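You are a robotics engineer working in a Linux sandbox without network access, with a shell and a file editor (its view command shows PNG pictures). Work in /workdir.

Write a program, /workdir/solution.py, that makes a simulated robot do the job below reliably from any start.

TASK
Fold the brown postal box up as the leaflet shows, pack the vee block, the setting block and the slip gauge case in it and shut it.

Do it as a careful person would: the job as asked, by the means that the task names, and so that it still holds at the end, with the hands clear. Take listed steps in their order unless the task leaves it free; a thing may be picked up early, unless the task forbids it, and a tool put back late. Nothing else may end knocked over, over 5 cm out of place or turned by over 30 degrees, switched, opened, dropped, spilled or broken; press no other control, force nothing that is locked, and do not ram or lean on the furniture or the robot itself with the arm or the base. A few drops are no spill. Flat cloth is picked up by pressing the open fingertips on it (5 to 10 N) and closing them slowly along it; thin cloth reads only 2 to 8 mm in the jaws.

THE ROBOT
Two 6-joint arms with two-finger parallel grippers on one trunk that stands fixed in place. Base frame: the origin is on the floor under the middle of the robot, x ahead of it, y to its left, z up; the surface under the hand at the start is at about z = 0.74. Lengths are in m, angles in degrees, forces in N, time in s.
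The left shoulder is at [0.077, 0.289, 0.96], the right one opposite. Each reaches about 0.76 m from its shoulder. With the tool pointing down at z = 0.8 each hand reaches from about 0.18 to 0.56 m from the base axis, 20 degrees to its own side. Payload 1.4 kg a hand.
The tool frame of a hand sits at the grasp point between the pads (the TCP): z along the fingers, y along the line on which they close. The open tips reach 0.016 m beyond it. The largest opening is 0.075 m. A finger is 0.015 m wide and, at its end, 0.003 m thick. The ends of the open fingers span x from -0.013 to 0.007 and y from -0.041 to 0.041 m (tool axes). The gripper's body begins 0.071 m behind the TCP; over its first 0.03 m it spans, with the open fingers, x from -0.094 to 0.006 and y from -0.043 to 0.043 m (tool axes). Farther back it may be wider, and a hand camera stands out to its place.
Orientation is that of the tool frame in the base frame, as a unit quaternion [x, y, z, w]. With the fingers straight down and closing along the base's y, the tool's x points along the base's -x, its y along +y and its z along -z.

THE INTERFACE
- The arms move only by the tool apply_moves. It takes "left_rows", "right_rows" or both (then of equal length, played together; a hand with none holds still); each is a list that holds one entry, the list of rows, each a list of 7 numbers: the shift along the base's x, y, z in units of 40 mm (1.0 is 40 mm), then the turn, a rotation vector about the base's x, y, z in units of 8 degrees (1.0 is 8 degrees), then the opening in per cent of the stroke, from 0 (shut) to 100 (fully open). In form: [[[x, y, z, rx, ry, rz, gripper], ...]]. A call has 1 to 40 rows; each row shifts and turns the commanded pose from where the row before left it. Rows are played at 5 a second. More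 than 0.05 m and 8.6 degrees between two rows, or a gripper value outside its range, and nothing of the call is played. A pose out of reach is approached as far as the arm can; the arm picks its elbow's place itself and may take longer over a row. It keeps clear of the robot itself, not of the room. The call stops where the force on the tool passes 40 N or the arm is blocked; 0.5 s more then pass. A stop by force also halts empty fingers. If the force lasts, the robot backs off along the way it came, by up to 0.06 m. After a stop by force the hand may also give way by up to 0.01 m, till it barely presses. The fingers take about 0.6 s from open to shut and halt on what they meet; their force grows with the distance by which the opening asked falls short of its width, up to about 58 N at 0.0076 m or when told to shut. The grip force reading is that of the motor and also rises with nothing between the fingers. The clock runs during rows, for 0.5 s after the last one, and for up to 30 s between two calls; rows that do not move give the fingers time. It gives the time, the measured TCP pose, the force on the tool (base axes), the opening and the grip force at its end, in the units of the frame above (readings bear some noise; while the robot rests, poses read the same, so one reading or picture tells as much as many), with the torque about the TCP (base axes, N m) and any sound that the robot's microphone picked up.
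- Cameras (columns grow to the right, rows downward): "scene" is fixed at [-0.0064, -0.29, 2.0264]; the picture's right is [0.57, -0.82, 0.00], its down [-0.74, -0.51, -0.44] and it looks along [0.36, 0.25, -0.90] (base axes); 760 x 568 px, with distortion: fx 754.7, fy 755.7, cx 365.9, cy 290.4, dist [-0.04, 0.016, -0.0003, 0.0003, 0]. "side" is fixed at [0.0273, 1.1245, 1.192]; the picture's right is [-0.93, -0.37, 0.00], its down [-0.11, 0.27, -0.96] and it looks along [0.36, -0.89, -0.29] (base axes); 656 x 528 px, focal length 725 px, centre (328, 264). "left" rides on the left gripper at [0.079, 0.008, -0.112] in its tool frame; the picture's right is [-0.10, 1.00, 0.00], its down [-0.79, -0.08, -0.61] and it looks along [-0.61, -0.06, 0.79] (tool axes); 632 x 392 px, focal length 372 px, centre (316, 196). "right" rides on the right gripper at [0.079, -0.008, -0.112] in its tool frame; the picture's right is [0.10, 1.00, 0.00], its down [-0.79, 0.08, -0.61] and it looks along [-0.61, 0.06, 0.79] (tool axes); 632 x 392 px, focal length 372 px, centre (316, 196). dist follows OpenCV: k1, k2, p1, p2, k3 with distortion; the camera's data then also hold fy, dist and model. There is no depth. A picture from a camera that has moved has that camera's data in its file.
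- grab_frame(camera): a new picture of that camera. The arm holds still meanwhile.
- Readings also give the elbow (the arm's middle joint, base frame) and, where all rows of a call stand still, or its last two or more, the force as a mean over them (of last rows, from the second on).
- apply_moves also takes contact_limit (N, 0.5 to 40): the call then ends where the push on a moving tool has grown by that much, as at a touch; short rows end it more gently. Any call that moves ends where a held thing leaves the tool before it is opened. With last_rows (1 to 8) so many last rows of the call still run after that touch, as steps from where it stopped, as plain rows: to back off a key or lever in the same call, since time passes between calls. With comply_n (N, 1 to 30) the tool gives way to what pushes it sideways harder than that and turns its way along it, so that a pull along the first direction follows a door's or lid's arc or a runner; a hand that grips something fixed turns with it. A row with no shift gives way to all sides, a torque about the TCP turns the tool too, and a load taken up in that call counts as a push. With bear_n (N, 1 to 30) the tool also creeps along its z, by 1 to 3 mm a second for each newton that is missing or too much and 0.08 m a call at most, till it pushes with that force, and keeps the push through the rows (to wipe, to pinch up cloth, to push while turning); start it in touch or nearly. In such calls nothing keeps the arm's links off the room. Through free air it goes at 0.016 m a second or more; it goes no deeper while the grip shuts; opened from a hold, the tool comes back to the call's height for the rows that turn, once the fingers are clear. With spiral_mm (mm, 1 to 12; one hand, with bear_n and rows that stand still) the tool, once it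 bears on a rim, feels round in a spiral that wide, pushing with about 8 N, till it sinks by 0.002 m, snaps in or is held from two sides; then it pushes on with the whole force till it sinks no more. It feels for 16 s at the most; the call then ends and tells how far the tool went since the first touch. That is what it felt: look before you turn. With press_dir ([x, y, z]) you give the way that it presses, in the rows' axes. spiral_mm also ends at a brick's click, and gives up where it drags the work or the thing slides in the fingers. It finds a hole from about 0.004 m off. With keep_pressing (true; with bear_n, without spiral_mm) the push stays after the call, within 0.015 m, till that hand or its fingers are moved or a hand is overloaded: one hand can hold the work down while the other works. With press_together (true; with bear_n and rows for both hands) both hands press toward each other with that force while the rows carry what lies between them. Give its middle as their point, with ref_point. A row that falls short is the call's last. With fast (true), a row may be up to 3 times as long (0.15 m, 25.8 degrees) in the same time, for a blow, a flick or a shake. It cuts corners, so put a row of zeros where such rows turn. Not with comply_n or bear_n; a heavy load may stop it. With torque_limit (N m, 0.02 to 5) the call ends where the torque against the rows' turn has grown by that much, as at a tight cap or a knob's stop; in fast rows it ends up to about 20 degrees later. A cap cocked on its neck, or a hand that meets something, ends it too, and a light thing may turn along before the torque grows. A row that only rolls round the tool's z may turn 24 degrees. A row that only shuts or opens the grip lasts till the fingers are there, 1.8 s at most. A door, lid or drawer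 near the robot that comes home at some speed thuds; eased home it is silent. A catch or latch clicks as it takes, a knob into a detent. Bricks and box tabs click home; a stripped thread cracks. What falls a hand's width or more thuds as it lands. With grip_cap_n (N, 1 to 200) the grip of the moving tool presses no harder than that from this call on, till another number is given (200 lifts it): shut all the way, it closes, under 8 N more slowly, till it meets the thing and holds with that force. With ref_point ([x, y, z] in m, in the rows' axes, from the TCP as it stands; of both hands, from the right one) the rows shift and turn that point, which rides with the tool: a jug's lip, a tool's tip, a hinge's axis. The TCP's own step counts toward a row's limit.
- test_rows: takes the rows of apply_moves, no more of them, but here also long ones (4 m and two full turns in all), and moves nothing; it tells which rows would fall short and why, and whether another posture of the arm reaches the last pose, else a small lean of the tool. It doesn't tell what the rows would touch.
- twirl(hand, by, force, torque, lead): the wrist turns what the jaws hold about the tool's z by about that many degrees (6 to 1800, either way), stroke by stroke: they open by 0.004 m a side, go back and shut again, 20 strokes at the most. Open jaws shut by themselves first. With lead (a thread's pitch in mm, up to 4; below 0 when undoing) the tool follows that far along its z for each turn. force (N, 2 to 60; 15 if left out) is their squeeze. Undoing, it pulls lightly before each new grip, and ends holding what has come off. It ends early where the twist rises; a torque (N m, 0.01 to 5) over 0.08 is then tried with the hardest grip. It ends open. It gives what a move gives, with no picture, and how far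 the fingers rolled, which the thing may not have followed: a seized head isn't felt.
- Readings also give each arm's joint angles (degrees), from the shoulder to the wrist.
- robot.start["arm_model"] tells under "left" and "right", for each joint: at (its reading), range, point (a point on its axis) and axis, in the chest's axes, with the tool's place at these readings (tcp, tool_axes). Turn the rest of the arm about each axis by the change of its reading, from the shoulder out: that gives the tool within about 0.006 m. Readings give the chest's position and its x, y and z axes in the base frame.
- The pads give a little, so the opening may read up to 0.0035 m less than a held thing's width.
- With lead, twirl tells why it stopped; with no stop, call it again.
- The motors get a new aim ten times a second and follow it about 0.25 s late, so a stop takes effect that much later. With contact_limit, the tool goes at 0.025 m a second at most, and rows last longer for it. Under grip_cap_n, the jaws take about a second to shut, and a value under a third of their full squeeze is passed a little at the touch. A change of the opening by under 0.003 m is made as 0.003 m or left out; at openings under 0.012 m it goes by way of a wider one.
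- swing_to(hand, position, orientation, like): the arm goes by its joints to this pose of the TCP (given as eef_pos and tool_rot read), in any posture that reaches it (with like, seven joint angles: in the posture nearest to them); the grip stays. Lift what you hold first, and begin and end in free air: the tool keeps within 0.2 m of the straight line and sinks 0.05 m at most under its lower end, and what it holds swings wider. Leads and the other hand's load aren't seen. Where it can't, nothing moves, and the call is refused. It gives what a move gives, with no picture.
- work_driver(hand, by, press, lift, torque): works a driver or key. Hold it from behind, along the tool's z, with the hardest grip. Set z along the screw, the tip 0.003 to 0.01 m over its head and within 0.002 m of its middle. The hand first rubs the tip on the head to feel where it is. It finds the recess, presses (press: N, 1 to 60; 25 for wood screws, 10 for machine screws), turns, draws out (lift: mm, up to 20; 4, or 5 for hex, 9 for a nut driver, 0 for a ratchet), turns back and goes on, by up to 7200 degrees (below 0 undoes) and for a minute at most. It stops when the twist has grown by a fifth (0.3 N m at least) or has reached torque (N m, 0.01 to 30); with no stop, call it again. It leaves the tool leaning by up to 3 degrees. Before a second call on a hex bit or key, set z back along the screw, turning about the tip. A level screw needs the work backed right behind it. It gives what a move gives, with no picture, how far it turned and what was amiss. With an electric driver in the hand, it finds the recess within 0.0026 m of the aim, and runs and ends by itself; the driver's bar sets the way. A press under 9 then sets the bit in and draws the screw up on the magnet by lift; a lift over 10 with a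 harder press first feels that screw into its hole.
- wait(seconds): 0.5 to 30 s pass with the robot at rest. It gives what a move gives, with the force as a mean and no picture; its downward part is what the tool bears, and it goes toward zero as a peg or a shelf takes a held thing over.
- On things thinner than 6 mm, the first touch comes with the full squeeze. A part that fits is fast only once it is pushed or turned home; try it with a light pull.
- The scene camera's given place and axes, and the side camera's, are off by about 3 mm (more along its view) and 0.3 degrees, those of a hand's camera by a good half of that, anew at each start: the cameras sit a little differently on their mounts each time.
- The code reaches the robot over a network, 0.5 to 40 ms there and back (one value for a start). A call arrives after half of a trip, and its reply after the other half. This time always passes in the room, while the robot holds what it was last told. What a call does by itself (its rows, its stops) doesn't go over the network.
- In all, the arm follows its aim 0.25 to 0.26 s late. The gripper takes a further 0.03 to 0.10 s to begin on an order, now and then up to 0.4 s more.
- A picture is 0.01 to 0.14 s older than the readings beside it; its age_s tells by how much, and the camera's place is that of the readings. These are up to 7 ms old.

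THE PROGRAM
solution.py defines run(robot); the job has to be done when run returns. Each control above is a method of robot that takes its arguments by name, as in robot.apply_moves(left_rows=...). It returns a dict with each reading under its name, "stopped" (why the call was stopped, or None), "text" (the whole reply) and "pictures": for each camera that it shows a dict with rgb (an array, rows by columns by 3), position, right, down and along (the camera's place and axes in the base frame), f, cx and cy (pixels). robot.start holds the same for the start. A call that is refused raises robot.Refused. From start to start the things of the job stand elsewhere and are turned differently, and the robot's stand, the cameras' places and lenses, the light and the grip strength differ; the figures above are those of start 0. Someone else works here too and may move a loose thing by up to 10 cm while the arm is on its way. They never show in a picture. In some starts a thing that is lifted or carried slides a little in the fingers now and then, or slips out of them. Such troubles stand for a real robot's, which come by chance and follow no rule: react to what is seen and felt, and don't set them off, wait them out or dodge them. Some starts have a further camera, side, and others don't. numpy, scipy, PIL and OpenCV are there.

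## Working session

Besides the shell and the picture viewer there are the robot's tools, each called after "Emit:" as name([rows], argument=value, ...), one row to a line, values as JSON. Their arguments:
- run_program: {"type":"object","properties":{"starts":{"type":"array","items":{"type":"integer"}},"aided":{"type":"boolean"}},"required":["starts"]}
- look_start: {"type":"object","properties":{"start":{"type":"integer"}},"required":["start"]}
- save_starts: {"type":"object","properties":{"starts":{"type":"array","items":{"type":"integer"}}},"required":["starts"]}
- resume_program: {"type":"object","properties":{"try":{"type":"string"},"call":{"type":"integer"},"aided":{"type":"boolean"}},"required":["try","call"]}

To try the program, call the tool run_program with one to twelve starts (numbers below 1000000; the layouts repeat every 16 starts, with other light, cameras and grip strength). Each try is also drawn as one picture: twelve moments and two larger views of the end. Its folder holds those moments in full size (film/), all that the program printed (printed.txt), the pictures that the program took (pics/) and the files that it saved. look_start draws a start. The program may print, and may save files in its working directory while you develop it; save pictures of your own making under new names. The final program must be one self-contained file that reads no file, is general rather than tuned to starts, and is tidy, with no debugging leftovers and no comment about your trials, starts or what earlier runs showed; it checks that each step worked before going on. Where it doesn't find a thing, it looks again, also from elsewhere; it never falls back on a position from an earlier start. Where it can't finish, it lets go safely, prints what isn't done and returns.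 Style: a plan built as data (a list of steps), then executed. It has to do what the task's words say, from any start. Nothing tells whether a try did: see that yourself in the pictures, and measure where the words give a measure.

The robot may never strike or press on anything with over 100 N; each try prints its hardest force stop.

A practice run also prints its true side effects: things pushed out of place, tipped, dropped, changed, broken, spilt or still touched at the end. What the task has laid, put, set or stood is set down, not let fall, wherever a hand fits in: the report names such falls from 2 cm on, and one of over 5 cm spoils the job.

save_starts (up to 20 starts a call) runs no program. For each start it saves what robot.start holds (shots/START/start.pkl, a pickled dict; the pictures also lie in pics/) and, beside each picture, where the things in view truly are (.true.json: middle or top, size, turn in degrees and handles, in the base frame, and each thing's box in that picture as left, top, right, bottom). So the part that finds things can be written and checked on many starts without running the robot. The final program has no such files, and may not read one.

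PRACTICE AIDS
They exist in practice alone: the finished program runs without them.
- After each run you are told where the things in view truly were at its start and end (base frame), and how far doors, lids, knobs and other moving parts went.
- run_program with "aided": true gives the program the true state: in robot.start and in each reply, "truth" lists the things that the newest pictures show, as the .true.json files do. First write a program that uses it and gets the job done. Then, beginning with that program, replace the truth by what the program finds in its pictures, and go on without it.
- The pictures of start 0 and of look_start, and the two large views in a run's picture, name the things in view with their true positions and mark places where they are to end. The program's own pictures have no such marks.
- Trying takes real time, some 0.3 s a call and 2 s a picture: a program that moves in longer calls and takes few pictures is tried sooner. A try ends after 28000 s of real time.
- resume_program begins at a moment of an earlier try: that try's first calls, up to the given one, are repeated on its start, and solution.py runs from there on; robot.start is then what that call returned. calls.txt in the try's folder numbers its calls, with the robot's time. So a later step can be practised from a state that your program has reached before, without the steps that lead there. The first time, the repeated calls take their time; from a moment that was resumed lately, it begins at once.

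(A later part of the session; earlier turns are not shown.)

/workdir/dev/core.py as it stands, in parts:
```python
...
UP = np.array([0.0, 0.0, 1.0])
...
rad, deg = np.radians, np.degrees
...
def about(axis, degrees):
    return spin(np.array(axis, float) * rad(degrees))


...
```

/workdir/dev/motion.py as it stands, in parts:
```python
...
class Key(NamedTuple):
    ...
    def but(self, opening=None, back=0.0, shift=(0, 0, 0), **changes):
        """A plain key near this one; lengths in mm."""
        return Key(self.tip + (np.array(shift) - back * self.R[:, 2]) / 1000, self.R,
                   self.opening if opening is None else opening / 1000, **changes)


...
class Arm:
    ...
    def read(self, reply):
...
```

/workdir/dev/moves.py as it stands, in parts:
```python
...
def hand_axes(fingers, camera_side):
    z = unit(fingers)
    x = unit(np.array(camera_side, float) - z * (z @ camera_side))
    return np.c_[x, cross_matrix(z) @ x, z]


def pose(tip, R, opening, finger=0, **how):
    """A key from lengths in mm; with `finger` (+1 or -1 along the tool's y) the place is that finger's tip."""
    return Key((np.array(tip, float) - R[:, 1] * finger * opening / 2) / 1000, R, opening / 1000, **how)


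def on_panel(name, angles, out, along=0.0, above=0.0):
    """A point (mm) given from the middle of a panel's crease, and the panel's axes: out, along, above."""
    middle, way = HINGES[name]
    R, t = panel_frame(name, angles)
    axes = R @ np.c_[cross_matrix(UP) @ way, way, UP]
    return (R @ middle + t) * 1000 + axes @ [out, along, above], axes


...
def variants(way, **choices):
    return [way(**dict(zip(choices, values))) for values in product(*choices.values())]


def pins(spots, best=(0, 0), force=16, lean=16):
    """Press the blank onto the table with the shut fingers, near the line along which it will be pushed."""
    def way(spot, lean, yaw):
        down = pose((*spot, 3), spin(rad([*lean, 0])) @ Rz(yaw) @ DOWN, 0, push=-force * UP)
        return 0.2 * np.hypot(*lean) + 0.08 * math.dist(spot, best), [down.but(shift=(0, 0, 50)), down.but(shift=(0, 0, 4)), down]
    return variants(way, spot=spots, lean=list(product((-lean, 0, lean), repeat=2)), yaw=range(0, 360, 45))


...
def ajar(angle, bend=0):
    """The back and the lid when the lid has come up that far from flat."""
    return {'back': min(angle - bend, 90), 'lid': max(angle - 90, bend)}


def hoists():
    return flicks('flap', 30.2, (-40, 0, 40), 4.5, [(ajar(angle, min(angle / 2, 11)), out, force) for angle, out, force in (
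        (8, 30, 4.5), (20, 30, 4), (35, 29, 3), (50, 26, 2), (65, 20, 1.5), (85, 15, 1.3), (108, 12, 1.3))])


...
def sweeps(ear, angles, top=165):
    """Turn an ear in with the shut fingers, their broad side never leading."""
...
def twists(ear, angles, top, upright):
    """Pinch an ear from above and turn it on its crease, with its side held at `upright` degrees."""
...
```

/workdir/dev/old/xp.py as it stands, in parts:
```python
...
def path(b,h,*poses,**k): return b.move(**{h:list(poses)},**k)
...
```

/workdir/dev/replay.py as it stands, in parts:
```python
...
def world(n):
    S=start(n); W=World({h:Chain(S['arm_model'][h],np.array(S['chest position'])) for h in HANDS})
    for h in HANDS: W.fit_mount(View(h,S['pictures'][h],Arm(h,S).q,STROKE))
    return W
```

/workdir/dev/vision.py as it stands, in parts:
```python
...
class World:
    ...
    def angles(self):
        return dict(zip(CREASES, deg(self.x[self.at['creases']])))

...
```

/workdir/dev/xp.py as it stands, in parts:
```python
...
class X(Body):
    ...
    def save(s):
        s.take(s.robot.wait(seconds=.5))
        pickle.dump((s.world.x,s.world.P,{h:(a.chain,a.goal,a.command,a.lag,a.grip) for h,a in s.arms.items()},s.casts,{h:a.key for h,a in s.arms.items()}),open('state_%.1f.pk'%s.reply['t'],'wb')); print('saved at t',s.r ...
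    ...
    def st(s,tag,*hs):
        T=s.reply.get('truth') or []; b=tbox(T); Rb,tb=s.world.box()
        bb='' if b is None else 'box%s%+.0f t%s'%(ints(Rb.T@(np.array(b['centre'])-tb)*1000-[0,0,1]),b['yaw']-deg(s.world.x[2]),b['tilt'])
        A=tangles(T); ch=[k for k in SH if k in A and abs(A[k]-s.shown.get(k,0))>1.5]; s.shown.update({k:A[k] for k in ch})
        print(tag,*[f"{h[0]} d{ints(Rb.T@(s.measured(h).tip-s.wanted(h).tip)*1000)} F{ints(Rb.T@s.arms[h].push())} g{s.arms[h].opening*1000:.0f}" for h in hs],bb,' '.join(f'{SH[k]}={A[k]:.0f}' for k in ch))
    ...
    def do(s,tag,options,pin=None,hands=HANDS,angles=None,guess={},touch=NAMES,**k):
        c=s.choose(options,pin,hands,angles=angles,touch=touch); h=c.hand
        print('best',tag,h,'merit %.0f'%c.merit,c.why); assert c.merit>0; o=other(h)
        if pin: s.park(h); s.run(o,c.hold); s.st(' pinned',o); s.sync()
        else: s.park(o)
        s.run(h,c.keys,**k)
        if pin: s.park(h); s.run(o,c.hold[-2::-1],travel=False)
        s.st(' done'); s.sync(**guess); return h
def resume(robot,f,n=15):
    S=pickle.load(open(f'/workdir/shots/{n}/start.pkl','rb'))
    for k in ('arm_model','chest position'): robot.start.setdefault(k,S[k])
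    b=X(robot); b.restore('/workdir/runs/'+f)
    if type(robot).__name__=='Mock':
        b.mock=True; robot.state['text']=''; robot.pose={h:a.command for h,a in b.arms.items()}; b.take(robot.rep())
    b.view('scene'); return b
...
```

```bash
cd /workdir && cat dev/moves.py dev/xp.py
```

```text
from motion import *


def hand_axes(fingers, camera_side):
    z = unit(fingers)
    x = unit(np.array(camera_side, float) - z * (z @ camera_side))
    return np.c_[x, cross_matrix(z) @ x, z]


def pose(tip, R, opening, finger=0, **how):
    """A key from lengths in mm; with `finger` (+1 or -1 along the tool's y) the place is that finger's tip."""
    return Key((np.array(tip, float) - R[:, 1] * finger * opening / 2) / 1000, R, opening / 1000, **how)


def on_panel(name, angles, out, along=0.0, above=0.0):
    """A point (mm) given from the middle of a panel's crease, and the panel's axes: out, along, above."""
    middle, way = HINGES[name]
    R, t = panel_frame(name, angles)
    axes = R @ np.c_[cross_matrix(UP) @ way, way, UP]
    return (R @ middle + t) * 1000 + axes @ [out, along, above], axes


def pinch(name, angles, out, along, slant, camera, opening, above=0.0, roll=0.0, **how):
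    """The fingers on both faces of a panel, pointing at its crease but for the slant."""
    tip, axes = on_panel(name, angles, out, along, above)
    c, s = math.cos(rad(slant)), math.sin(rad(slant))
    R = about(axes[:, 1], roll) @ hand_axes(axes @ [-c, s, 0], axes @ [s, c, 0] * camera)
    return pose(tip, R, opening, **how)


def variants(way, **choices):
    return [way(**dict(zip(choices, values))) for values in product(*choices.values())]


def pins(spots, best=(0, 0), force=16, lean=16):
    """Press the blank onto the table with the shut fingers, near the line along which it will be pushed."""
    def way(spot, lean, yaw):
        down = pose((*spot, 3), spin(rad([*lean, 0])) @ Rz(yaw) @ DOWN, 0, push=-force * UP)
        return 0.2 * np.hypot(*lean) + 0.08 * math.dist(spot, best), [down.but(shift=(0, 0, 50)), down.but(shift=(0, 0, 4)), down]
    return variants(way, spot=spots, lean=list(product((-lean, 0, lean), repeat=2)), yaw=range(0, 360, 45))


def moment(name):
    """The torque at which a crease gives."""
    return 0.0012 * math.dist(*PANELS[name][1])


def flicks(name, length, places, force, stages):
    """Push on the edge of a flat panel, towards its crease, and carry it up by friction through stages of
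    (angles, distance from the crease, force)."""
    out, along = on_panel(name, {}, 0)[1].T[:2]

    def way(place, tilt, camera, lean):
        R = about(out, tilt) @ about(np.cross(UP, out), lean) @ hand_axes(-UP, camera * along)

        def at(angles, s, inward, down=-1.0, above=-1.5, **how):
            return pose(on_panel(name, angles, s, place, above)[0], R, 60, np.sign(R[:, 1] @ out), push=-inward * out - down * UP, **how)
        near, last = at({}, length + 8, 0, 2, pace=0.5), at(*stages[-1], pause=3, note='top')
        clear = at(*stages[-3][:2], 0, 0, -22)
        return 0.3 * abs(tilt) + 0.3 * lean + 0.05 * abs(place), [
            near.but(shift=45 * UP), near.but(shift=8 * UP, note='settle'), near, at({}, length, force, 3, pace=0.6, pause=2),
            at({}, length, 3, 9, pause=2), at({}, length, force, 3, note='feel'), at({}, length, force, 0),
            *[at(*stage, pace=0.6) for stage in stages[:-1]], last, clear, clear.but(shift=35 * UP)]
    return variants(way, place=places, tilt=(-24, -12, 0, 12, 24), camera=(-1, 1), lean=(8, 16))


def lifts(ear):
    length, place = 49 if 'front' in ear else 47.2, -4 * np.sign(HINGES[ear][0][0] * HINGES[ear][1][0])
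    return flicks(ear, length, [place], 5.5, [({ear: a}, length - inset, force) for a, inset, force in (
        (13, 0, 5.5), (26, 0, 5.5), (42, 1, 4), (60, 5, 2.5), (80, 11, 1.8), (112, 13, 1.4))])


def wall(front, top, inner):
    return {'front': front, 'top': top, 'inner': inner}


def raises():
    return flicks('inner', 35.6, (-12, 0, 12), 7, [(wall(front, bend, bend), out, force) for front, bend, out, force in (
        (8, 4, 35.6, 7), (18, 9, 35.6, 5.5), (35, 10, 35.6, 4.5), (52, 10, 33, 3.5), (72, 10, 28, 3.5), (90, 10, 22, 3.5))])


def ajar(angle, bend=0):
    """The back and the lid when the lid has come up that far from flat."""
    return {'back': min(angle - bend, 90), 'lid': max(angle - 90, bend)}


def hoists():
    return flicks('flap', 30.2, (-40, 0, 40), 4.5, [(ajar(angle, min(angle / 2, 11)), out, force) for angle, out, force in (
        (8, 30, 4.5), (20, 30, 4), (35, 29, 3), (50, 26, 2), (65, 20, 1.5), (85, 15, 1.3), (108, 12, 1.3))])


def hauls(ear, angles):
    """Stand a side up by its lifted ear, and turn the ear back so that it won't prop the side."""
    side = PANELS[ear][0]
    outward = np.sign(HINGES[ear][0][0] * HINGES[ear][1][0])
    first, (hinge, axis) = angles[side], HINGES[side]

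    def way(start, end, camera, bend):
        def at(a, e, slant, torque=0.0, g=0, above=0, **how):
            key = pinch(ear, {ear: e, side: a}, 24, 5 * outward, -slant * outward, camera, g, above, **how)
            swing = np.cross(axis, key.tip - hinge)
            return key._replace(tip=key.tip + 0.008 * key.R[:, 2], push=torque * swing / (swing @ swing))
        wide, last = at(first, bend, start, 0, 50, -10), at(65, -5, end, 0, 36, pause=1)
        return 0.08 * abs(start - 30) + 0.08 * abs(end - 60) + 0.1 * abs(bend - 65), [
            wide.but(back=45), wide, at(first, bend, start, 0, 24, pace=0.4), at(first, bend, start, pause=2, note='grip'),
            at(first + 30, bend - 5, (2 * start + end) / 3, 0.16), at(first / 2 + 60, bend - 20, (start + 2 * end) / 3, 0.16, note='60'),
            at(88, 10, end, 0.12), at(105, -50, end, 0.12, pause=2, note='swung'), at(65, -5, end), last, last.but(back=45)]
    return variants(way, start=(-10, 10, 30), end=(60, 75, 90, 105), camera=(-1, 1), bend=(60, 75))


def rolls(name, angles):
    """Pinch a wing or the flap of the raised lid and roll it in."""
    now, upper = angles['back'] + angles['lid'], np.sign(HINGES[name][1][1])

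    def way(along, slant, camera, early, first, last, top):
        at = lambda lid, a, g=0, **how: pinch(name, {**ajar(lid), name: a}, 19, along, slant, camera, g, squeeze=45, **how)
        start, rest = angles[name] + early, 0.6 * top - 7
        grip = at(first, start, pause=2, note='grip')
        loose = [grip.but(g, pace=0.7)._replace(tip=at(lid, angles[name]).tip) for lid, g in zip(np.linspace(now, first, 4), (60, 45, 30, 20))]
        free = at(max(min(last, 55), 20), rest, 36, pause=1)._replace(R=at(last, rest).R)
        return 0.1 * early + 0.15 * (140 - top) + 0.05 * abs(first - now), [
            loose[0].but(back=45), *loose, grip, *[at(*both) for both in np.linspace((first, start), (last, top), 5)[1:-1]],
            at(last, top, pause=3, note='top'), at(last, (top + rest) / 2), at(last, rest), at(last, rest, 20), free, free.but(back=45)]
    if name == 'flap':
        return variants(way, along=(-30, 0, 30), slant=(-30, -15, 0, 15, 30), camera=(-1, 1), early=(20, 35), first=[now],
                        last=(8, 25), top=(110, 125, 140))
    return [option for lid in (60, 75, 90) for option in variants(
        way, along=[41 * upper], slant=-upper * np.array([60, 75, 90, 105]), camera=(-1, 1), early=(10, 25, 40), first=[lid], last=[lid],
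        top=(120, 140))]


def squeezes(name, angles):
    """Take a rolled wing or flap and the lid between the jaws and squeeze them flat together."""
    now, upper = angles['back'] + angles['lid'], np.sign(HINGES[name][1][1])

    def way(along, slant, camera, first, last):
        def at(lid, a, spare=0.0, **how):
            half = rad(180 - a) / 2
            reach, side = (20, -1 * camera * upper) if upper else (24, 0)
            middle, axes = on_panel(name, {**ajar(lid), name: (180 + a) / 2}, reach * math.cos(half), along)
            c, s = math.cos(rad(slant)), math.sin(rad(slant))
            R = hand_axes(axes @ [c, s, 0], axes @ [-s, c, 0] * camera)
            return pose(middle, R, min(75, 2 * reach * math.sin(half) + spare), squeeze=45, **how)
        start = angles[name]
        wide, free = at(first, start, 75), at(55, 95, 75, pause=1)._replace(R=at(last, 125).R)
        behind = lambda lid: on_panel(name, {**ajar(lid), name: 180}, 22, along, 4)[0] / 1000
        rear = np.sign(wide.R[:, 1] @ (behind(first) - wide.tip))
        lead = [pose(behind(lid) * 1000, wide.R, 75, rear) for lid in np.linspace(now - 6, first, 4)]
        return 0.1 * abs(abs(slant) - 90 * abs(upper)), [
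            lead[0].but(back=45), *lead, at(first, start, 12, pace=0.5, note='wide'),
            *[at(*both, 6, pace=0.5, note=str(i)) for i, both in enumerate(np.linspace((first, start), (last, 172), 5)[1:-1])],
            at(last, 172, pause=4, note='top')._replace(opening=0), at(last, 125, 20), free, free.but(back=45)]
    if name == 'flap':
        return variants(way, along=(-30, 0, 30), slant=(-30, -15, 0, 15, 30), camera=(-1, 1), first=(115, 130), last=(75, 90, 105))
    return [option for lid in (60, 75, 90) for option in variants(
        way, along=[36 * upper], slant=-upper * np.array([45, 60, 75, 90]), camera=(-1, 1), first=[lid], last=[lid])]


def presses(spot, force, lean=15):
    """Press straight down on a place with the shut fingers."""
    def way(lean, yaw):
        down = pose(spot, spin(rad([*lean, 0])) @ Rz(yaw) @ DOWN, 0, push=-force * UP, pause=2, note='top')
        return 0.3 * np.hypot(*lean), [down.but(shift=45 * UP), down.but(shift=6 * UP, note='settle'), down.but(), down, down.but(), down.but(shift=45 * UP)]
    return variants(way, lean=list(product((-lean, 0, lean), repeat=2)), yaw=(90, 270))


def sweeps(ear, angles, top=165):
    """Turn an ear in with the shut fingers, their broad side never leading."""
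    su, sv = np.sign(HINGES[ear][0][:2])
    outward = su * np.sign(HINGES[ear][1][0])

    def way(lean, tilt, headings):
        def at(a, above=-5, force=1.0, **how):
            tip, axes = on_panel(ear, {**angles, ear: a}, 33, 1 * outward, above)
            heading = np.clip(headings, a - 160, a + 20)
            return pose(tip, Rx(tilt) @ Ry(lean * su) @ Rz(su * sv * heading) @ hand_axes(-UP, (0, -sv, 0)), 0, push=force * axes[:, 2], **how)
        first, last = at(angles[ear], -22, 0), at(65, -8, 0)
        return 0.2 * np.hypot(lean, tilt) + 0.02 * abs(headings), [
            first.but(back=45), first, *[at(a, pace=0.8) for a in np.linspace(angles[ear] + 10, top, 7)[:-1]],
            at(top, pause=4, note='top'), at(130, -5, 0), at(95, -5, 0), last, last.but(back=45)]
    return variants(way, lean=(-24, -12, 0, 12, 24), tilt=(-30, -15, 0, 15, 30), headings=(-100, -50, 0, 50, 100))


def twists(ear, angles, top, upright):
    """Pinch an ear from above and turn it on its crease, with its side held at `upright` degrees."""
    side = PANELS[ear][0]
    outward, sense = np.sign(HINGES[ear][0][0] * HINGES[ear][1][0]), np.sign(top - angles[ear])

    def way(slant, camera, early):
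        at = lambda a, g=0, s=upright, **how: pinch(ear, {side: s, ear: a}, 29, 5 * outward, -slant * outward, camera, g, **how)
        start, rest = angles[ear] + sense * early, 0.6 * top - 7 * sense
        grip = at(start, s=(angles[side] + 2 * 90) / 3, pause=2, note='grip')
        wide = grip.but(56)._replace(tip=at(angles[ear], s=angles[side]).tip)
        last = at(rest, 26, 89, pause=1)
        return 0.15 * abs(slant - 85) + 0.1 * early, [
            wide.but(back=45), wide, grip.but(16, pace=0.3), grip, *[at(a, push=-4 * UP) for a in np.linspace(start, top, 6)[1:-1]],
            at(top, push=-4 * UP, pause=3, note='top'), at((top + rest) / 2), at(rest, s=90), last, last.but(back=45)]
    return variants(way, slant=range(45, 121, 15), camera=(-1, 1), early=(15, 30, 45))


def tucks(angles):
    """Stand the front up, roll the inner wall down over the ears, drawing it outwards meanwhile, and squeeze it home."""
    def way(tilt, camera, leaning):
        def at(front, top, inner, lean, inward, down, above=-2, **how):
            tip = on_panel('inner', wall(front, top, inner), 27, 0, above)[0]
            R = Rx(lean * leaning) @ Ry(tilt) @ hand_axes(-UP, (camera, 0, 0))
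            opening = 50 if inner < 30 else tip[1] + 73 + (80 - inner) / 4
            return pose(tip, R, opening, np.sign(R[1, 1]), push=np.array([0, inward, -down]), pace=0.5, **how)
        first = at(angles['front'], angles['top'], angles['inner'], 1, 0, 0, above=-18)
        home = pose((0, -68.2, 14), Ry(tilt) @ hand_axes(-UP, (camera, 0, 0)), 0, push=-6 * UP, squeeze=50)
        return 0.3 * abs(tilt) + 0.2 * (16 - leaning), [
            first.but(back=40), first, at(70, 12, 8, 1, 2, 0), at(90, 18, 10, 1, 2.5, 1), at(90, 45, 12, 1, 1.5, 4),
            at(88, 65, 14, 1, 0, 7), at(85, 80, 18, 0.8, -2.5, 9), at(85, 90, 30, 0.5, -4, 9, note='e'),
            at(87, 92, 50, 0.2, -4, 7, note='f'), at(90, 90, 70, 0, -2, 6, note='g'),
            home.but(14, pace=0.25, note='h'), home.but(14, back=12, pace=0.5, note='up'), home.but(0, back=12, pause=3, squeeze=12, note='shut'),
            home.but(0, back=12, push=-12 * UP, squeeze=12, pace=0.5, note='12'), home.but(0, back=6, push=-18 * UP, squeeze=12, pace=0.5, note='18'),
            home.but(0, push=-24 * UP, squeeze=12, pace=0.5, note='24'), home.but(12, push=-8 * UP, squeeze=12, note='ease'), home.but(30, pause=1), home.but(30, back=55)]
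    return variants(way, tilt=(-24, -12, 0, 12, 24), camera=(-1, 1), leaning=(8, 16))


def frame_at(x, y, yaw):
    return Rz(deg(yaw)), np.array([x, y, TABLE_Z])


def slides(angles, now, goal, walls=('side-', 'side+')):
    """Slide the box from one (x, y, yaw) to another by a standing wall."""
    R, t = frame_at(*now)
    frames = [(R.T @ a, R.T @ (b - t)) for a, b in (frame_at(*z) for z in np.linspace(now, goal, 5)[1:])]

    def way(name, along, slant, camera, steep):
        at = lambda g, **how: pinch(name, {**angles, name: angles[name] + steep}, 18, along, slant, camera, g, **how)
        last = at(30, pause=1).within(frames[-1])
        return 0.1 * abs(slant) + 0.1 * steep, [at(30).but(back=45), at(30), at(0, pause=2, note='grip'),
                                                *[at(0).within(f) for f in frames], at(0, pause=1).within(frames[-1]), last, last.but(back=45)]
    return variants(way, name=walls, along=(-35, 0, 35), slant=range(-45, 46, 15), camera=(-1, 1), steep=(0, 15, 30))


def wipes(name, angles, radius, places=(0,)):
    """Push a standing panel over with the shut fingers and press it flat."""
    force = moment(name) / radius * 1000
    out, along = on_panel(name, {**angles, name: 0}, 0)[1].T[:2]

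    def way(place, lean, tilt, camera):
        R = about(out, tilt) @ about(np.cross(UP, out), lean) @ hand_axes(-UP, camera * along)

        def at(a, force, above=-3, **how):
            tip, axes = on_panel(name, {**angles, name: a}, radius, place, above)
            return pose(tip, R, 0, push=force * axes[:, 2], **how)
        first, last = at(min(angles[name], 80), 0, -16), at(80, 0, -12)
        return 0.2 * abs(lean - 10) + 0.2 * abs(tilt) + 0.05 * abs(place), [
            first.but(back=45), first, at(90, 0.6 * force, pace=0.6), *[at(a, 0.8 * force, pace=0.6) for a in (110, 130, 150)],
            at(170, force + 1, pace=0.6), at(175, force + 16, pause=5, note='top'), at(150, 0.3 * force), at(120, 0), last, last.but(back=45)]
    return variants(way, place=places, lean=(0, 10, 20, 30), tilt=(-24, -12, 0, 12, 24), camera=(-1, 1))


def gazes(target, distance, roll):
    """Point a hand's camera at a place (base frame), with the hand rolled about that far."""
    def way(pitch, yaw, extra):
        R = Rz(yaw) @ Ry(-pitch) @ Rz(roll + extra) @ DOWN
        tip = target - R @ (np.array([-0.35, 0, 0.93]) * distance + [0.079, 0, -0.112 - TIP])
        return 0.1 * (abs(pitch - 10) + abs(extra)), [Key(tip, R, STROKE)]
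    return variants(way, pitch=range(-10, 61, 10), yaw=range(-45, 46, 15), extra=(-20, 0, 20))
"""helpers for aided experiments"""
from moves import *
import pickle
np.set_printoptions(precision=1,suppress=True,linewidth=200)
TN={'left side':'side-','right side':'side+','left back ear':'back ear-','right back ear':'back ear+','left front ear':'front ear-','right front ear':'front ear+','back wall':'back','front wall':'front','lid':'lid','lid flap':'flap','wall top':'top','inner wall':'inner','left lid wing':'wing-','right lid wing':'wing+'}
SH={'side-':'s-','side+':'s+','front ear-':'fe-','front ear+':'fe+','back ear-':'be-','back ear+':'be+','front':'fr','top':'tp','inner':'in','back':'bk','lid':'lid','flap':'fl','wing-':'w-','wing+':'w+'}
def tangles(T): return {TN[t['name'][17:]]:t['now'] for t in T if t['name'][17:] in TN}
def tbox(T):
    b=[t for t in T if t['name']=='brown postal box']
    return b[0] if b else None
def ints(a): return '('+','.join('%.0f'%x for x in a)+')'
def overlay(W,v):
    W.aim(v); pts,px,n,sw,free,idx=W.edges(v); im=v.rgb[...,::-1].copy()
    for (x,y),f in zip(px,free): cv2.circle(im,(int(round(x)),int(round(y))),1,(255,0,0) if f else (0,0,255),-1)
    return im
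SEEN=set()
class X(Body):
    n=0; mock=False
    def take(s,reply):
        Body.take(s,reply)
        for m in re.findall(r'[^\n]{0,30}(?:click|sound|thud|heard)[^\n]{0,40}',reply.get('text','')): print('SOUND',m)
        for l in reply.get('text','').split('\n'):
            k=''.join(c for c in l if not c.isdigit())
            if l.strip() and not l.startswith(('left joints','right joints','stops so','left_','right_','t:','chest','truth')): print('TEXT',l[:300])
    def boot(s):
        b=tbox(s.robot.start['truth']); W=s.world
        W.reset(W.at['box'],[*b['centre'][:2],rad(b['yaw'])],[.001,.001,rad(.5)])
        for h in HANDS: W.fit_mount(View(h,s.robot.start['pictures'][h],s.arms[h].q,STROKE))
    def save(s):
        s.take(s.robot.wait(seconds=.5))
        pickle.dump((s.world.x,s.world.P,{h:(a.chain,a.goal,a.command,a.lag,a.grip) for h,a in s.arms.items()},s.casts,{h:a.key for h,a in s.arms.items()}),open('state_%.1f.pk'%s.reply['t'],'wb')); print('saved at t',s.reply['t'])
    def restore(s,f):
        x,P,A,s.casts,*K=pickle.load(open(f,'rb'))
        if len(x)!=len(s.world.x):
            s.world.x,s.world.P=pickle.load(open('/workdir/dev/cal15.pk','rb')); s.world.reset(slice(0,17),x[:17],np.sqrt(np.diag(P))[:17]); K=[]
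        else: s.world.x,s.world.P=x,P
        for h,a in s.arms.items(): a.chain,a.goal,a.command,a.lag,a.grip=A[h]; s.world.chains[h]=a.chain; a.key=K[0][h] if K else None
    def look(s,c,fit=False,tag=''):
        v=s.view(c); s.n+=1
        pickle.dump(dict(name=c,pic=dict(rgb=v.rgb,position=v.given[1],right=v.given[0][:,0],down=v.given[0][:,1],along=v.given[0][:,2],f=v.f[0],fy=v.f[1],cx=v.c[0],cy=v.c[1],dist=v.dist),q=v.q,opening=v.opening,truth=s.truth,x=s.world.x.copy(),P=s.world.P.copy(),qs={h:(a.q,a.opening) for h,a in s.arms.items()},goals={h:a.goal for h,a in s.arms.items()},tag=tag),open(f'v{s.n:02d}.pk','wb'))
        if fit: print('  fit',c,*map(int,s.world.fit(v)),end='')
        cv2.imwrite(f'o{s.n:02d}{c}{tag}.png',overlay(s.world,v) if fit else v.rgb[...,::-1])
        return v
    shown={}
    def st(s,tag,*hs):
        T=s.reply.get('truth') or []; b=tbox(T); Rb,tb=s.world.box()
        bb='' if b is None else 'box%s%+.0f t%s'%(ints(Rb.T@(np.array(b['centre'])-tb)*1000-[0,0,1]),b['yaw']-deg(s.world.x[2]),b['tilt'])
        A=tangles(T); ch=[k for k in SH if k in A and abs(A[k]-s.shown.get(k,0))>1.5]; s.shown.update({k:A[k] for k in ch})
        print(tag,*[f"{h[0]} d{ints(Rb.T@(s.measured(h).tip-s.wanted(h).tip)*1000)} F{ints(Rb.T@s.arms[h].push())} g{s.arms[h].opening*1000:.0f}" for h in hs],bb,' '.join(f'{SH[k]}={A[k]:.0f}' for k in ch))
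    def sync(s,**guess):
        """take box pose and angles from truth"""
        W=s.world; W.expect(**{k:(a,.5) for k,a in guess.items()})
        if s.mock: return
        T=s.reply.get('truth') or []; b=tbox(T)
        if b: W.reset(W.at['box'],[*b['centre'][:2],rad(b['yaw'])],[.001,.001,rad(.5)])
        W.expect(**{k:(a,.5) for k,a in tangles(T).items()})
    def run(s,h,keys,cap=None,travel=True,looks=()):
        F=s.world.box(); keys=[k.within(F) for k in keys]
        if travel:
            s.travel(h,keys[0]); keys=keys[1:]
            if not s.mock: s.peek(h)
        part=[]; off=np.zeros(3)
        for i,k in enumerate(keys):
            k=k._replace(tip=k.tip+off); part.append(k)
            if k.note or i==len(keys)-1:
                s.follow({h:part},grip_cap_n=cap or k.squeeze); part=[]
                if k.note=='settle': s.settle(h)
                elif k.note: s.st(' '+k.note,h)
                if k.note=='feel': w=unit(k.push*[1,1,0]); off=off+w*np.clip((s.measured(h).tip-k.tip)@w,-.008,.008)*(not s.mock)
                if k.note in looks: s.look(h); s.look('scene')
    def peek(s,h):
        a=s.measured(h).tip; s.look(h,True); print('   corr',ints(s.world.box()[0].T@(s.measured(h).tip-a)*1000))
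    def park(s,h):
        if np.linalg.norm(s.wanted(h).tip-s.home(h).tip)>.05: s.travel(h,s.home(h))
    def do(s,tag,options,pin=None,hands=HANDS,angles=None,guess={},touch=NAMES,**k):
        c=s.choose(options,pin,hands,angles=angles,touch=touch); h=c.hand
        print('best',tag,h,'merit %.0f'%c.merit,c.why); assert c.merit>0; o=other(h)
        if pin: s.park(h); s.run(o,c.hold); s.st(' pinned',o); s.sync()
        else: s.park(o)
        s.run(h,c.keys,**k)
        if pin: s.park(h); s.run(o,c.hold[-2::-1],travel=False)
        s.st(' done'); s.sync(**guess); return h
def resume(robot,f,n=15):
    S=pickle.load(open(f'/workdir/shots/{n}/start.pkl','rb'))
    for k in ('arm_model','chest position'): robot.start.setdefault(k,S[k])
    b=X(robot); b.restore('/workdir/runs/'+f)
    if type(robot).__name__=='Mock':
        b.mock=True; robot.state['text']=''; robot.pose={h:a.command for h,a in b.arms.items()}; b.take(robot.rep())
    b.view('scene'); return b
def slide(b,x,y,yaw,**k):
    g=np.array([x,y,rad(yaw)]); b.do('slide',slides(b.world.angles(),b.world.x[:3].copy(),g,**k))
    if b.mock: b.world.x[:3]=g
    print('box at',b.world.x[:2]*1000,round(deg(b.world.x[2])))
def drag(b,h,du,dv,f=5):
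    def way(yaw):
        k=lambda u,v,z,p=(0,0,0),**kw: pose((u,v,z),Rz(yaw)@DOWN,50,push=np.array(p,float),**kw); w=unit([du,dv,0])*f*.5-f*UP
        return 0,[k(0,0,50),k(0,0,7),k(0,0,3,-f*UP),k(0,0,3,w),k(du,dv,3,w,pause=2,note='dragged'),k(du,dv,3,-f*UP),k(du,dv,50)]
    b.do('drag',variants(way,yaw=range(0,360,45)),hands=(h,))
    if b.mock: b.world.x[:2]+=(b.world.box()[0]@[du,dv,0])[:2]/1000
BASE=(np.eye(3),np.zeros(3))
def calibrate(b):
    b.look('scene',True)
    for h in HANDS:
        b.park(other(h))
        for roll in (-50,50,0):
            Rb,tb=b.world.box(); inv=(Rb.T,-Rb.T@tb)
            c=b.choose([(w,[k[0].within(inv)]) for w,k in gazes(tb,.3,roll)],hands=(h,))
            b.travel(h,c.keys[0].within((Rb,tb))); b.peek(h)
def liftpins(n):
    su,sv=np.sign(HINGES[n][0][:2]); return pins(list(product(su*np.array((30,60,100)),-sv*np.array((20,55,95)))),(su*97,-sv*50),force=20,lean=20)
def haulpins(n):
    su,sv=np.sign(HINGES[n][0][:2]); return pins(list(product(-su*np.array((0,40)),sv*np.array((-50,0,50)))),(-su*40,sv*60),force=22,lean=24)
```

Emit:
resume_program(try="051_start15", call=193, aided=true)

```text
start 15: the program crashed; ended at 487 s after 28 calls; force stops 0; side effects: none; picture: runs/052_start15/film.png
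truly, at the start (base frame, m): brown postal box middle [0.428, 0.008, 0.741], turned -45.0 degrees; vee block middle [0.608, -0.138, 0.752], turned -61.0 degrees; brown postal box inside top [0.429, 0.009, 0.743], turned -45.0 degrees; setting block middle [0.703, -0.279, 0.75], turned 60.0 degrees; slip gauge case middle [0.664, -0.053, 0.751], turned 60.0 degrees; brown postal box left side middle [0.357, 0.08, 0.741], turned to 0.0 degrees (shut 90.0, open 0.0); brown postal box left front ear middle [0.292, 0.015, 0.741], turned to 0.0 degrees (shut 90.0, open 0.0); brown postal box inner wall middle [0.332, -0.087, 0.741], turned to -0.0 degrees (shut 90.0, open 0.0); brown postal box right front ear middle [0.434, -0.128, 0.741], turned to 0.0 degrees (shut 90.0, open 0.0); brown postal box left back ear middle [0.422, 0.143, 0.741], turned to 0.0 degrees (shut 90.0, open 0.0); brown postal box wall top middle [0.348, -0.071, 0.741], turned to -0.0 degrees (shut 90.0, open 0.0); brown postal box front wall middle [0.364, -0.056, 0.741], turned to -0.0 degrees (shut 90.0, open 0.0); brown postal box back wall middle [0.493, 0.072, 0.741], turned to -0.0 degrees (shut 90.0, open 0.0); brown postal box right side middle [0.499, -0.063, 0.741], turned to 0.0 degrees (shut 90.0, open 0.0); brown postal box left lid wing middle [0.491, 0.199, 0.741], turned to 0.0 degrees (shut 90.0, open 0.0); brown postal box lid middle [0.554, 0.132, 0.741], turned to -0.0 degrees (shut 90.0, open 0.0)
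truly, at the end (base frame, m): brown postal box middle [0.392, 0.051, 0.742], turned 1.0 degrees; vee block middle [0.608, -0.138, 0.752], turned -61.0 degrees; brown postal box inside top [0.392, 0.052, 0.743], turned 1.0 degrees; setting block middle [0.703, -0.279, 0.75], turned 60.0 degrees; slip gauge case middle [0.664, -0.053, 0.751], turned 60.0 degrees; brown postal box wall top middle [0.393, -0.018, 0.78], turned to 89.4 degrees (shut 90.0, open 0.0); brown postal box inner wall middle [0.393, -0.014, 0.761], turned to 89.5 degrees (shut 90.0, open 0.0); brown postal box front wall middle [0.393, -0.021, 0.761], turned to 89.2 degrees (shut 90.0, open 0.0); brown postal box left front ear middle [0.334, -0.018, 0.761], turned to 89.5 degrees (shut 90.0, open 0.0); brown postal box left side middle [0.31, 0.05, 0.761], turned to 89.1 degrees (shut 90.0, open 0.0); brown postal box right side middle [0.474, 0.052, 0.761], turned to 89.0 degrees (shut 90.0, open 0.0); brown postal box left back ear middle [0.33, 0.126, 0.761], turned to 69.6 degrees (shut 90.0, open 0.0); brown postal box back wall middle [0.391, 0.141, 0.742], turned to -0.0 degrees (shut 90.0, open 0.0); brown postal box right back ear middle [0.453, 0.128, 0.761], turned to 67.7 degrees (shut 90.0, open 0.0); brown postal box lid middle [0.39, 0.227, 0.746], turned to 3.7 degrees (shut 90.0, open 0.0); brown postal box left lid wing middle [0.299, 0.228, 0.746], turned to 0.1 degrees (shut 90.0, open 0.0)
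truly, parts that move: brown postal box left side turns from 90 (shut) to 0 (open) degrees: 0 at the start, 0 to 89.2 on the way, 89.1 at the end; brown postal box left front ear turns from 90 (shut) to 0 (open) degrees: 0 at the start, 0 to 99.9 on the way, 89.5 at the end; brown postal box inner wall turns from 90 (shut) to 0 (open) degrees: -0 at the start, -0 to 109.2 on the way, 89.5 at the end; brown postal box right front ear turns from 90 (shut) to 0 (open) degrees: 0 at the start, 0 to 101.5 on the way, 89.5 at the end; brown postal box left back ear turns from 90 (shut) to 0 (open) degrees: 0 at the start, 0 to 69.6 on the way, 69.6 at the end; brown postal box wall top turns from 90 (shut) to 0 (open) degrees: -0 at the start, -0 to 93 on the way, 89.4 at the end; brown postal box front wall turns from 90 (shut) to 0 (open) degrees: -0 at the start, -0 to 91.5 on the way, 89.2 at the end; brown postal box back wall turns from 90 (shut) to 0 (open) degrees: -0 at the start, -0.2 to 0.1 on the way, -0 at the end
start box(0,0,1)+0 t0 s-=89 s+=89 fe-=90 fe+=90 be-=70 be+=68 fr=89 tp=77 in=101
best press left merit 116 joints
  fit left 51 70   corr (-0,0,-0)
SOUND heard: click, click
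TEXT heard: click, click
 top l d(-6,4,-5) F(-1,1,-23) g0 box(-0,0,1)+0 t0 tp=89 in=90
 done box(-0,0,1)+0 t0 
best slide left merit 116 joints
  fit left 43 65   corr (-1,1,-0)
 grip l d(-1,3,-3) F(-0,-1,2) g2 box(-0,0,1)-0 t0 
 done box(5,-68,1)-4 t0 
box at [392.  50.] 1
best hoist left merit 102 joints 19 pin 18
  fit right 85 180   corr (1,-1,1)
 pinned r d(-11,-2,-1) F(1,1,-17) g0 box(-0,1,0)+0 t0 
  fit left 68 88   corr (0,-0,0)
 feel l d(-2,-2,0) F(0,-4,-3) g60 box(0,-0,0)+0 t0 
 top l d(0,-8,4) F(0,-0,0) g60 box(0,-0,0)+0 t0 lid=4
 done box(0,-0,1)+0 t0 
saved at t 487.2
best roll left merit -0 joints
Traceback (most recent call last):
  File "solution.py", line 10, in run
    b.do('roll',rolls(n,A()),P if n!='flap' else None,guess={n:70},looks=('top',),angles=ajar(0))
    ~~~~^^^^^^^^^^^^^^^^^^^^^^^^^^^^^^^^^^^^^^^^^^^^^^^^^^^^^^^^^^^^^^^^^^^^^^^^^^^^^^^^^^^^^^^^^
  File "/workdir/dev/xp.py", line 77, in do
    print('best',tag,h,'merit %.0f'%c.merit,c.why); assert c.merit>0; o=other(h)
                                                           ^^^^^^^^^
AssertionError
```

View /workdir/runs/052_start15/film.png

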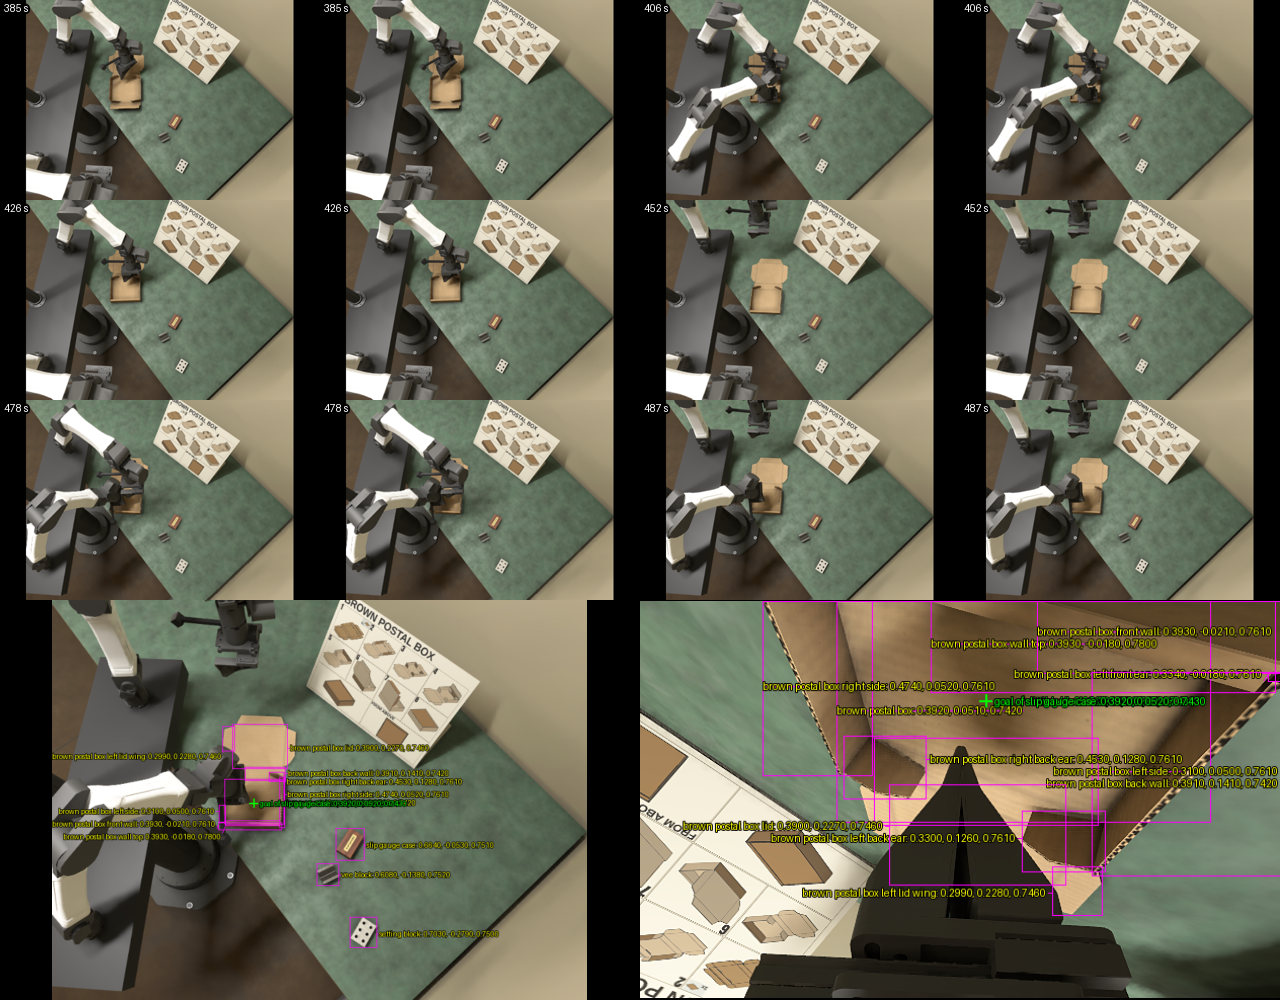

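```bash
cd /workdir && cat runs/052_start15/calls.txt | tail -30 | cut -c1-150; ls runs/052_start15 runs/052_start15/film
```

```text
192 425.1 s grab_frame
193 426.2 s wait
194 426.2 s grab_frame
195 428.9 s apply_moves
196 428.9 s grab_frame
197 430.4 s apply_moves
198 431.3 s apply_moves
199 432.2 s apply_moves
200 435.2 s apply_moves
201 438.3 s apply_moves
202 440.4 s apply_moves
203 440.4 s grab_frame
204 443.9 s apply_moves
205 447.8 s apply_moves
206 451.6 s apply_moves
207 454.8 s apply_moves
208 454.9 s grab_frame
209 457.4 s apply_moves
210 459.3 s apply_moves
211 459.4 s grab_frame
212 460.8 s apply_moves
213 461.8 s apply_moves
214 462.7 s apply_moves
215 466.3 s apply_moves
216 474.8 s apply_moves
217 478.2 s apply_moves
218 481.9 s apply_moves
219 483.9 s apply_moves
220 486.2 s apply_moves
221 487.2 s wait
runs/052_start15:
calls.txt
film
film.png
o01left.png
o02left.png
o03right.png
o04left.png
pics
printed.txt
solution.py
state_487.2.pk
v01.pk
v02.pk
v03.pk
v04.pk

runs/052_start15/film:
00_385s.png
01_385s.png
02_406s.png
03_406s.png
04_426s.png
05_426s.png
06_452s.png
07_452s.png
08_478s.png
09_478s.png
10_487s.png
11_487s.png
```

```bash
cd /workdir
python3 - <<'E'
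import re
s=open('dev/moves.py').read()
a=s.index('def sweeps('); b=s.index('def twists(')
s=s[:a]+'''def crimps(ear, angles):
    """Sweep an ear round with one finger while the other keeps outside the side, then squeeze the two flat together."""
    hinge, axes = on_panel(ear, {PANELS[ear][0]: 90}, 0)
    out, inward = axes[:, 0], axes[:, 2]
    now = rad(angles[ear])

    def way(lean, tilt):
        R = about(out, lean) @ about(np.cross(UP, out), tilt) @ hand_axes(-UP, -out)

        def at(beyond, within, opening, push=(0, 0), **how):
            return pose(hinge - 5 * UP + beyond * out + within * inward, R, opening, np.sign(R[:, 1] @ inward),
                        push=push[0] * out + push[1] * inward, squeeze=8, **how)
        first = at(36, min(47 * math.sin(now) - 22, 0), 14)
        last = at(20, 20, 34, pause=1)
        return 0.3 * abs(lean) + 0.2 * abs(tilt), [
            first.but(back=50), first, at(36, 0, 14, (0, 1)), at(28, 16, 30, (-1, 1), note='a'), at(8, 26, 42, (-1.5, 0), note='b'),
            at(-18, 22, 36, (-1.5, -1), pace=0.7, note='c'), at(-24, 12, 18, (-1, 0), pace=0.4), at(-24, 5, 0, (-1, 0), pause=4, note='top'),
            at(-24, 18, 30, pace=0.5), at(0, 24, 38), last, last.but(back=50)]
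    return variants(way, lean=(-12, 0, 12), tilt=(-30, -15, 0, 15, 30))


'''+s[b:]
s=s.replace("*[at(*stage, pace=0.6) for stage in stages[:-1]]","*[at(*stage, pace=0.6, note='s') for stage in stages[:-1]]")
open('dev/moves.py','w').write(s)
E
cat > solution.py <<'E'
import sys; sys.path.insert(0,'/workdir/dev')
from xp import *
def run(robot):
    b=resume(robot,'052_start15/state_487.2.pk'); A=b.world.angles; b.st('start')
    for n,su in (('back ear-',-1),('back ear+',1)):
        b.do('crimp',crimps(n,A()),pins(list(product(-su*np.array((0,25,50)),(-35,-10,15))),best=(0,0),force=12,lean=22),guess={n:89})
    b.save()
    P=pins(list(product((-30,0,30),(-35,-10))),best=(0,-10),force=14,lean=22)
    b.do('hoist',hoists(),P,guess=ajar(47)); b.save()
E
python3 dev/mock.py 15 | grep -E "best|Error|Trouble|line"
```

```text
best crimp left merit 98 joints 7 pin 5
best crimp left merit 106 joints 14 pin 20
best hoist left merit 102 joints 19 pin 18
```

Emit:
resume_program(try="052_start15", call=221, aided=true)

```text
start 15: the program ran to its end; ended at 574 s after 46 calls; force stops 0; side effects: none; picture: runs/053_start15/film.png
truly, at the start (base frame, m): brown postal box middle [0.428, 0.008, 0.741], turned -45.0 degrees; vee block middle [0.608, -0.138, 0.752], turned -61.0 degrees; brown postal box inside top [0.429, 0.009, 0.743], turned -45.0 degrees; setting block middle [0.703, -0.279, 0.75], turned 60.0 degrees; slip gauge case middle [0.664, -0.053, 0.751], turned 60.0 degrees; brown postal box left side middle [0.357, 0.08, 0.741], turned to 0.0 degrees (shut 90.0, open 0.0); brown postal box left front ear middle [0.292, 0.015, 0.741], turned to 0.0 degrees (shut 90.0, open 0.0); brown postal box inner wall middle [0.332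, -0.087, 0.741], turned to -0.0 degrees (shut 90.0, open 0.0); brown postal box right front ear middle [0.434, -0.128, 0.741], turned to 0.0 degrees (shut 90.0, open 0.0); brown postal box left back ear middle [0.422, 0.143, 0.741], turned to 0.0 degrees (shut 90.0, open 0.0); brown postal box wall top middle [0.348, -0.071, 0.741], turned to -0.0 degrees (shut 90.0, open 0.0); brown postal box front wall middle [0.364, -0.056, 0.741], turned to -0.0 degrees (shut 90.0, open 0.0); brown postal box back wall middle [0.493, 0.072, 0.741], turned to -0.0 degrees (shut 90.0, open 0.0); brown postal box right side middle [0.499, -0.063, 0.741], turned to 0.0 degrees (shut 90.0, open 0.0); brown postal box left lid wing middle [0.491, 0.199, 0.741], turned to 0.0 degrees (shut 90.0, open 0.0); brown postal box lid middle [0.554, 0.132, 0.741], turned to -0.0 degrees (shut 90.0, open 0.0)
truly, at the end (base frame, m): brown postal box middle [0.393, 0.051, 0.741], turned 1.0 degrees; vee block middle [0.608, -0.138, 0.752], turned -61.0 degrees; brown postal box inside top [0.393, 0.053, 0.743], turned 1.0 degrees; setting block middle [0.703, -0.279, 0.75], turned 60.0 degrees; slip gauge case middle [0.664, -0.053, 0.751], turned 60.0 degrees; brown postal box wall top middle [0.393, -0.017, 0.78], turned to 89.4 degrees (shut 90.0, open 0.0); brown postal box inner wall middle [0.393, -0.014, 0.761], turned to 89.6 degrees (shut 90.0, open 0.0); brown postal box front wall middle [0.393, -0.021, 0.761], turned to 89.2 degrees (shut 90.0, open 0.0); brown postal box left front ear middle [0.336, -0.018, 0.76], turned to 89.5 degrees (shut 90.0, open 0.0); brown postal box left side middle [0.311, 0.05, 0.761], turned to 91.3 degrees (shut 90.0, open 0.0); brown postal box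 right side middle [0.474, 0.052, 0.761], turned to 91.2 degrees (shut 90.0, open 0.0); brown postal box left back ear middle [0.333, 0.119, 0.76], turned to 88.2 degrees (shut 90.0, open 0.0); brown postal box right back ear middle [0.451, 0.121, 0.76], turned to 86.2 degrees (shut 90.0, open 0.0); brown postal box back wall middle [0.392, 0.14, 0.75], turned to 26.7 degrees (shut 90.0, open 0.0); brown postal box lid flap middle [0.39, 0.257, 0.867], turned to 1.5 degrees (shut 90.0, open 0.0); brown postal box lid middle [0.391, 0.202, 0.807], turned to 20.2 degrees (shut 90.0, open 0.0)
truly, parts that move: brown postal box left side turns from 90 (shut) to 0 (open) degrees: 0 at the start, 0 to 91.3 on the way, 91.3 at the end; brown postal box left front ear turns from 90 (shut) to 0 (open) degrees: 0 at the start, 0 to 90 on the way, 89.5 at the end; brown postal box inner wall turns from 90 (shut) to 0 (open) degrees: -0 at the start, -0 to 101.4 on the way, 89.6 at the end; brown postal box right front ear turns from 90 (shut) to 0 (open) degrees: 0 at the start, 0 to 0 on the way, 0 at the end; brown postal box left back ear turns from 90 (shut) to 0 (open) degrees: 0 at the start, 0 to 171.8 on the way, 88.2 at the end; brown postal box wall top turns from 90 (shut) to 0 (open) degrees: -0 at the start, -0 to 89.4 on the way, 89.4 at the end; brown postal box front wall turns from 90 (shut) to 0 (open) degrees: -0 at the start, -0 to 90.7 on the way, 89.2 at the end; brown postal box back wall turns from 90 (shut) to 0 (open) degrees: -0 at the start, -0.2 to 66.9 on the way, 26.7 at the end
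start box(0,0,1)+0 t0 s-=89 s+=89 fe-=90 be-=70 be+=68 fr=89 tp=89 in=90 lid=4
best crimp left merit 98 joints 7 pin 5
  fit right 73 111   corr (1,1,0)
 pinned r d(-4,-2,-3) F(-0,0,-11) g0 box(1,1,0)+0 t0 
  fit left 39 87   corr (1,0,0)
 a l d(10,-2,4) F(-0,-1,-1) g30 box(-0,0,0)+0 t0 
 b l d(0,-3,3) F(0,-1,-1) g42 box(-0,0,0)+0 t0 be-=97
 c l d(-4,-2,1) F(-0,-0,-0) g36 box(-0,0,0)+0 t0 be-=148
 top l d(-3,-1,1) F(1,-1,-1) g8 box(-0,0,0)+0 t0 be-=172
 done box(-0,0,1)+0 t0 s-=91 be-=88
best crimp left merit 106 joints 14 pin 19
  fit right 63 130   corr (1,-1,-1)
 pinned r d(-7,-2,-3) F(-0,-0,-12) g0 box(1,0,0)-0 t0 
  fit left 23 67   corr (-0,0,-0)
 a l d(-10,-5,-1) F(0,0,1) g30 box(-0,0,0)+0 t0 
 b l d(-3,-5,1) F(0,-0,0) g42 box(-0,0,0)+0 t0 be+=97
 c l d(5,-4,5) F(1,-1,-0) g36 box(-0,0,0)+0 t0 be+=150
 top l d(2,-2,-1) F(-1,1,1) g8 box(-0,0,0)+0 t0 be+=172
 done box(-0,0,1)+0 t0 s+=91 be+=86
saved at t 535.6
best hoist left merit 102 joints 19 pin 18
  fit right 87 183   corr (-0,-1,-0)
 pinned r d(-8,-6,-2) F(1,1,-17) g0 box(-0,0,0)+0 t0 
  fit left 70 90   corr (0,-0,0)
 feel l d(-2,-2,0) F(0,-4,-4) g60 box(0,-0,0)+0 t0 
 s l d(-1,-2,3) F(1,-4,-1) g60 box(0,-0,0)+0 t0 bk=2 lid=11
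 s l d(-1,-5,3) F(1,-3,-1) g60 box(0,-0,0)+0 t0 bk=8 lid=17
 s l d(-1,-9,3) F(0,-2,-0) g60 box(0,-0,0)+0 t0 bk=17 lid=25 fl=2
 s l d(0,-7,2) F(0,-1,0) g60 box(0,-0,0)+0 t0 bk=27 lid=29
 s l d(-0,-3,1) F(0,-1,1) g60 box(0,-0,0)+0 t0 bk=36 lid=35
 s l d(-0,-3,2) F(0,-1,1) g60 box(0,-0,0)+0 t0 bk=50 lid=42
 top l d(-1,-3,4) F(0,-1,-0) g60 box(0,-0,0)+0 t0 be+=88 bk=67 lid=47
 done box(1,-0,0)+0 t0 be+=86 bk=27 lid=20
saved at t 574.1
```

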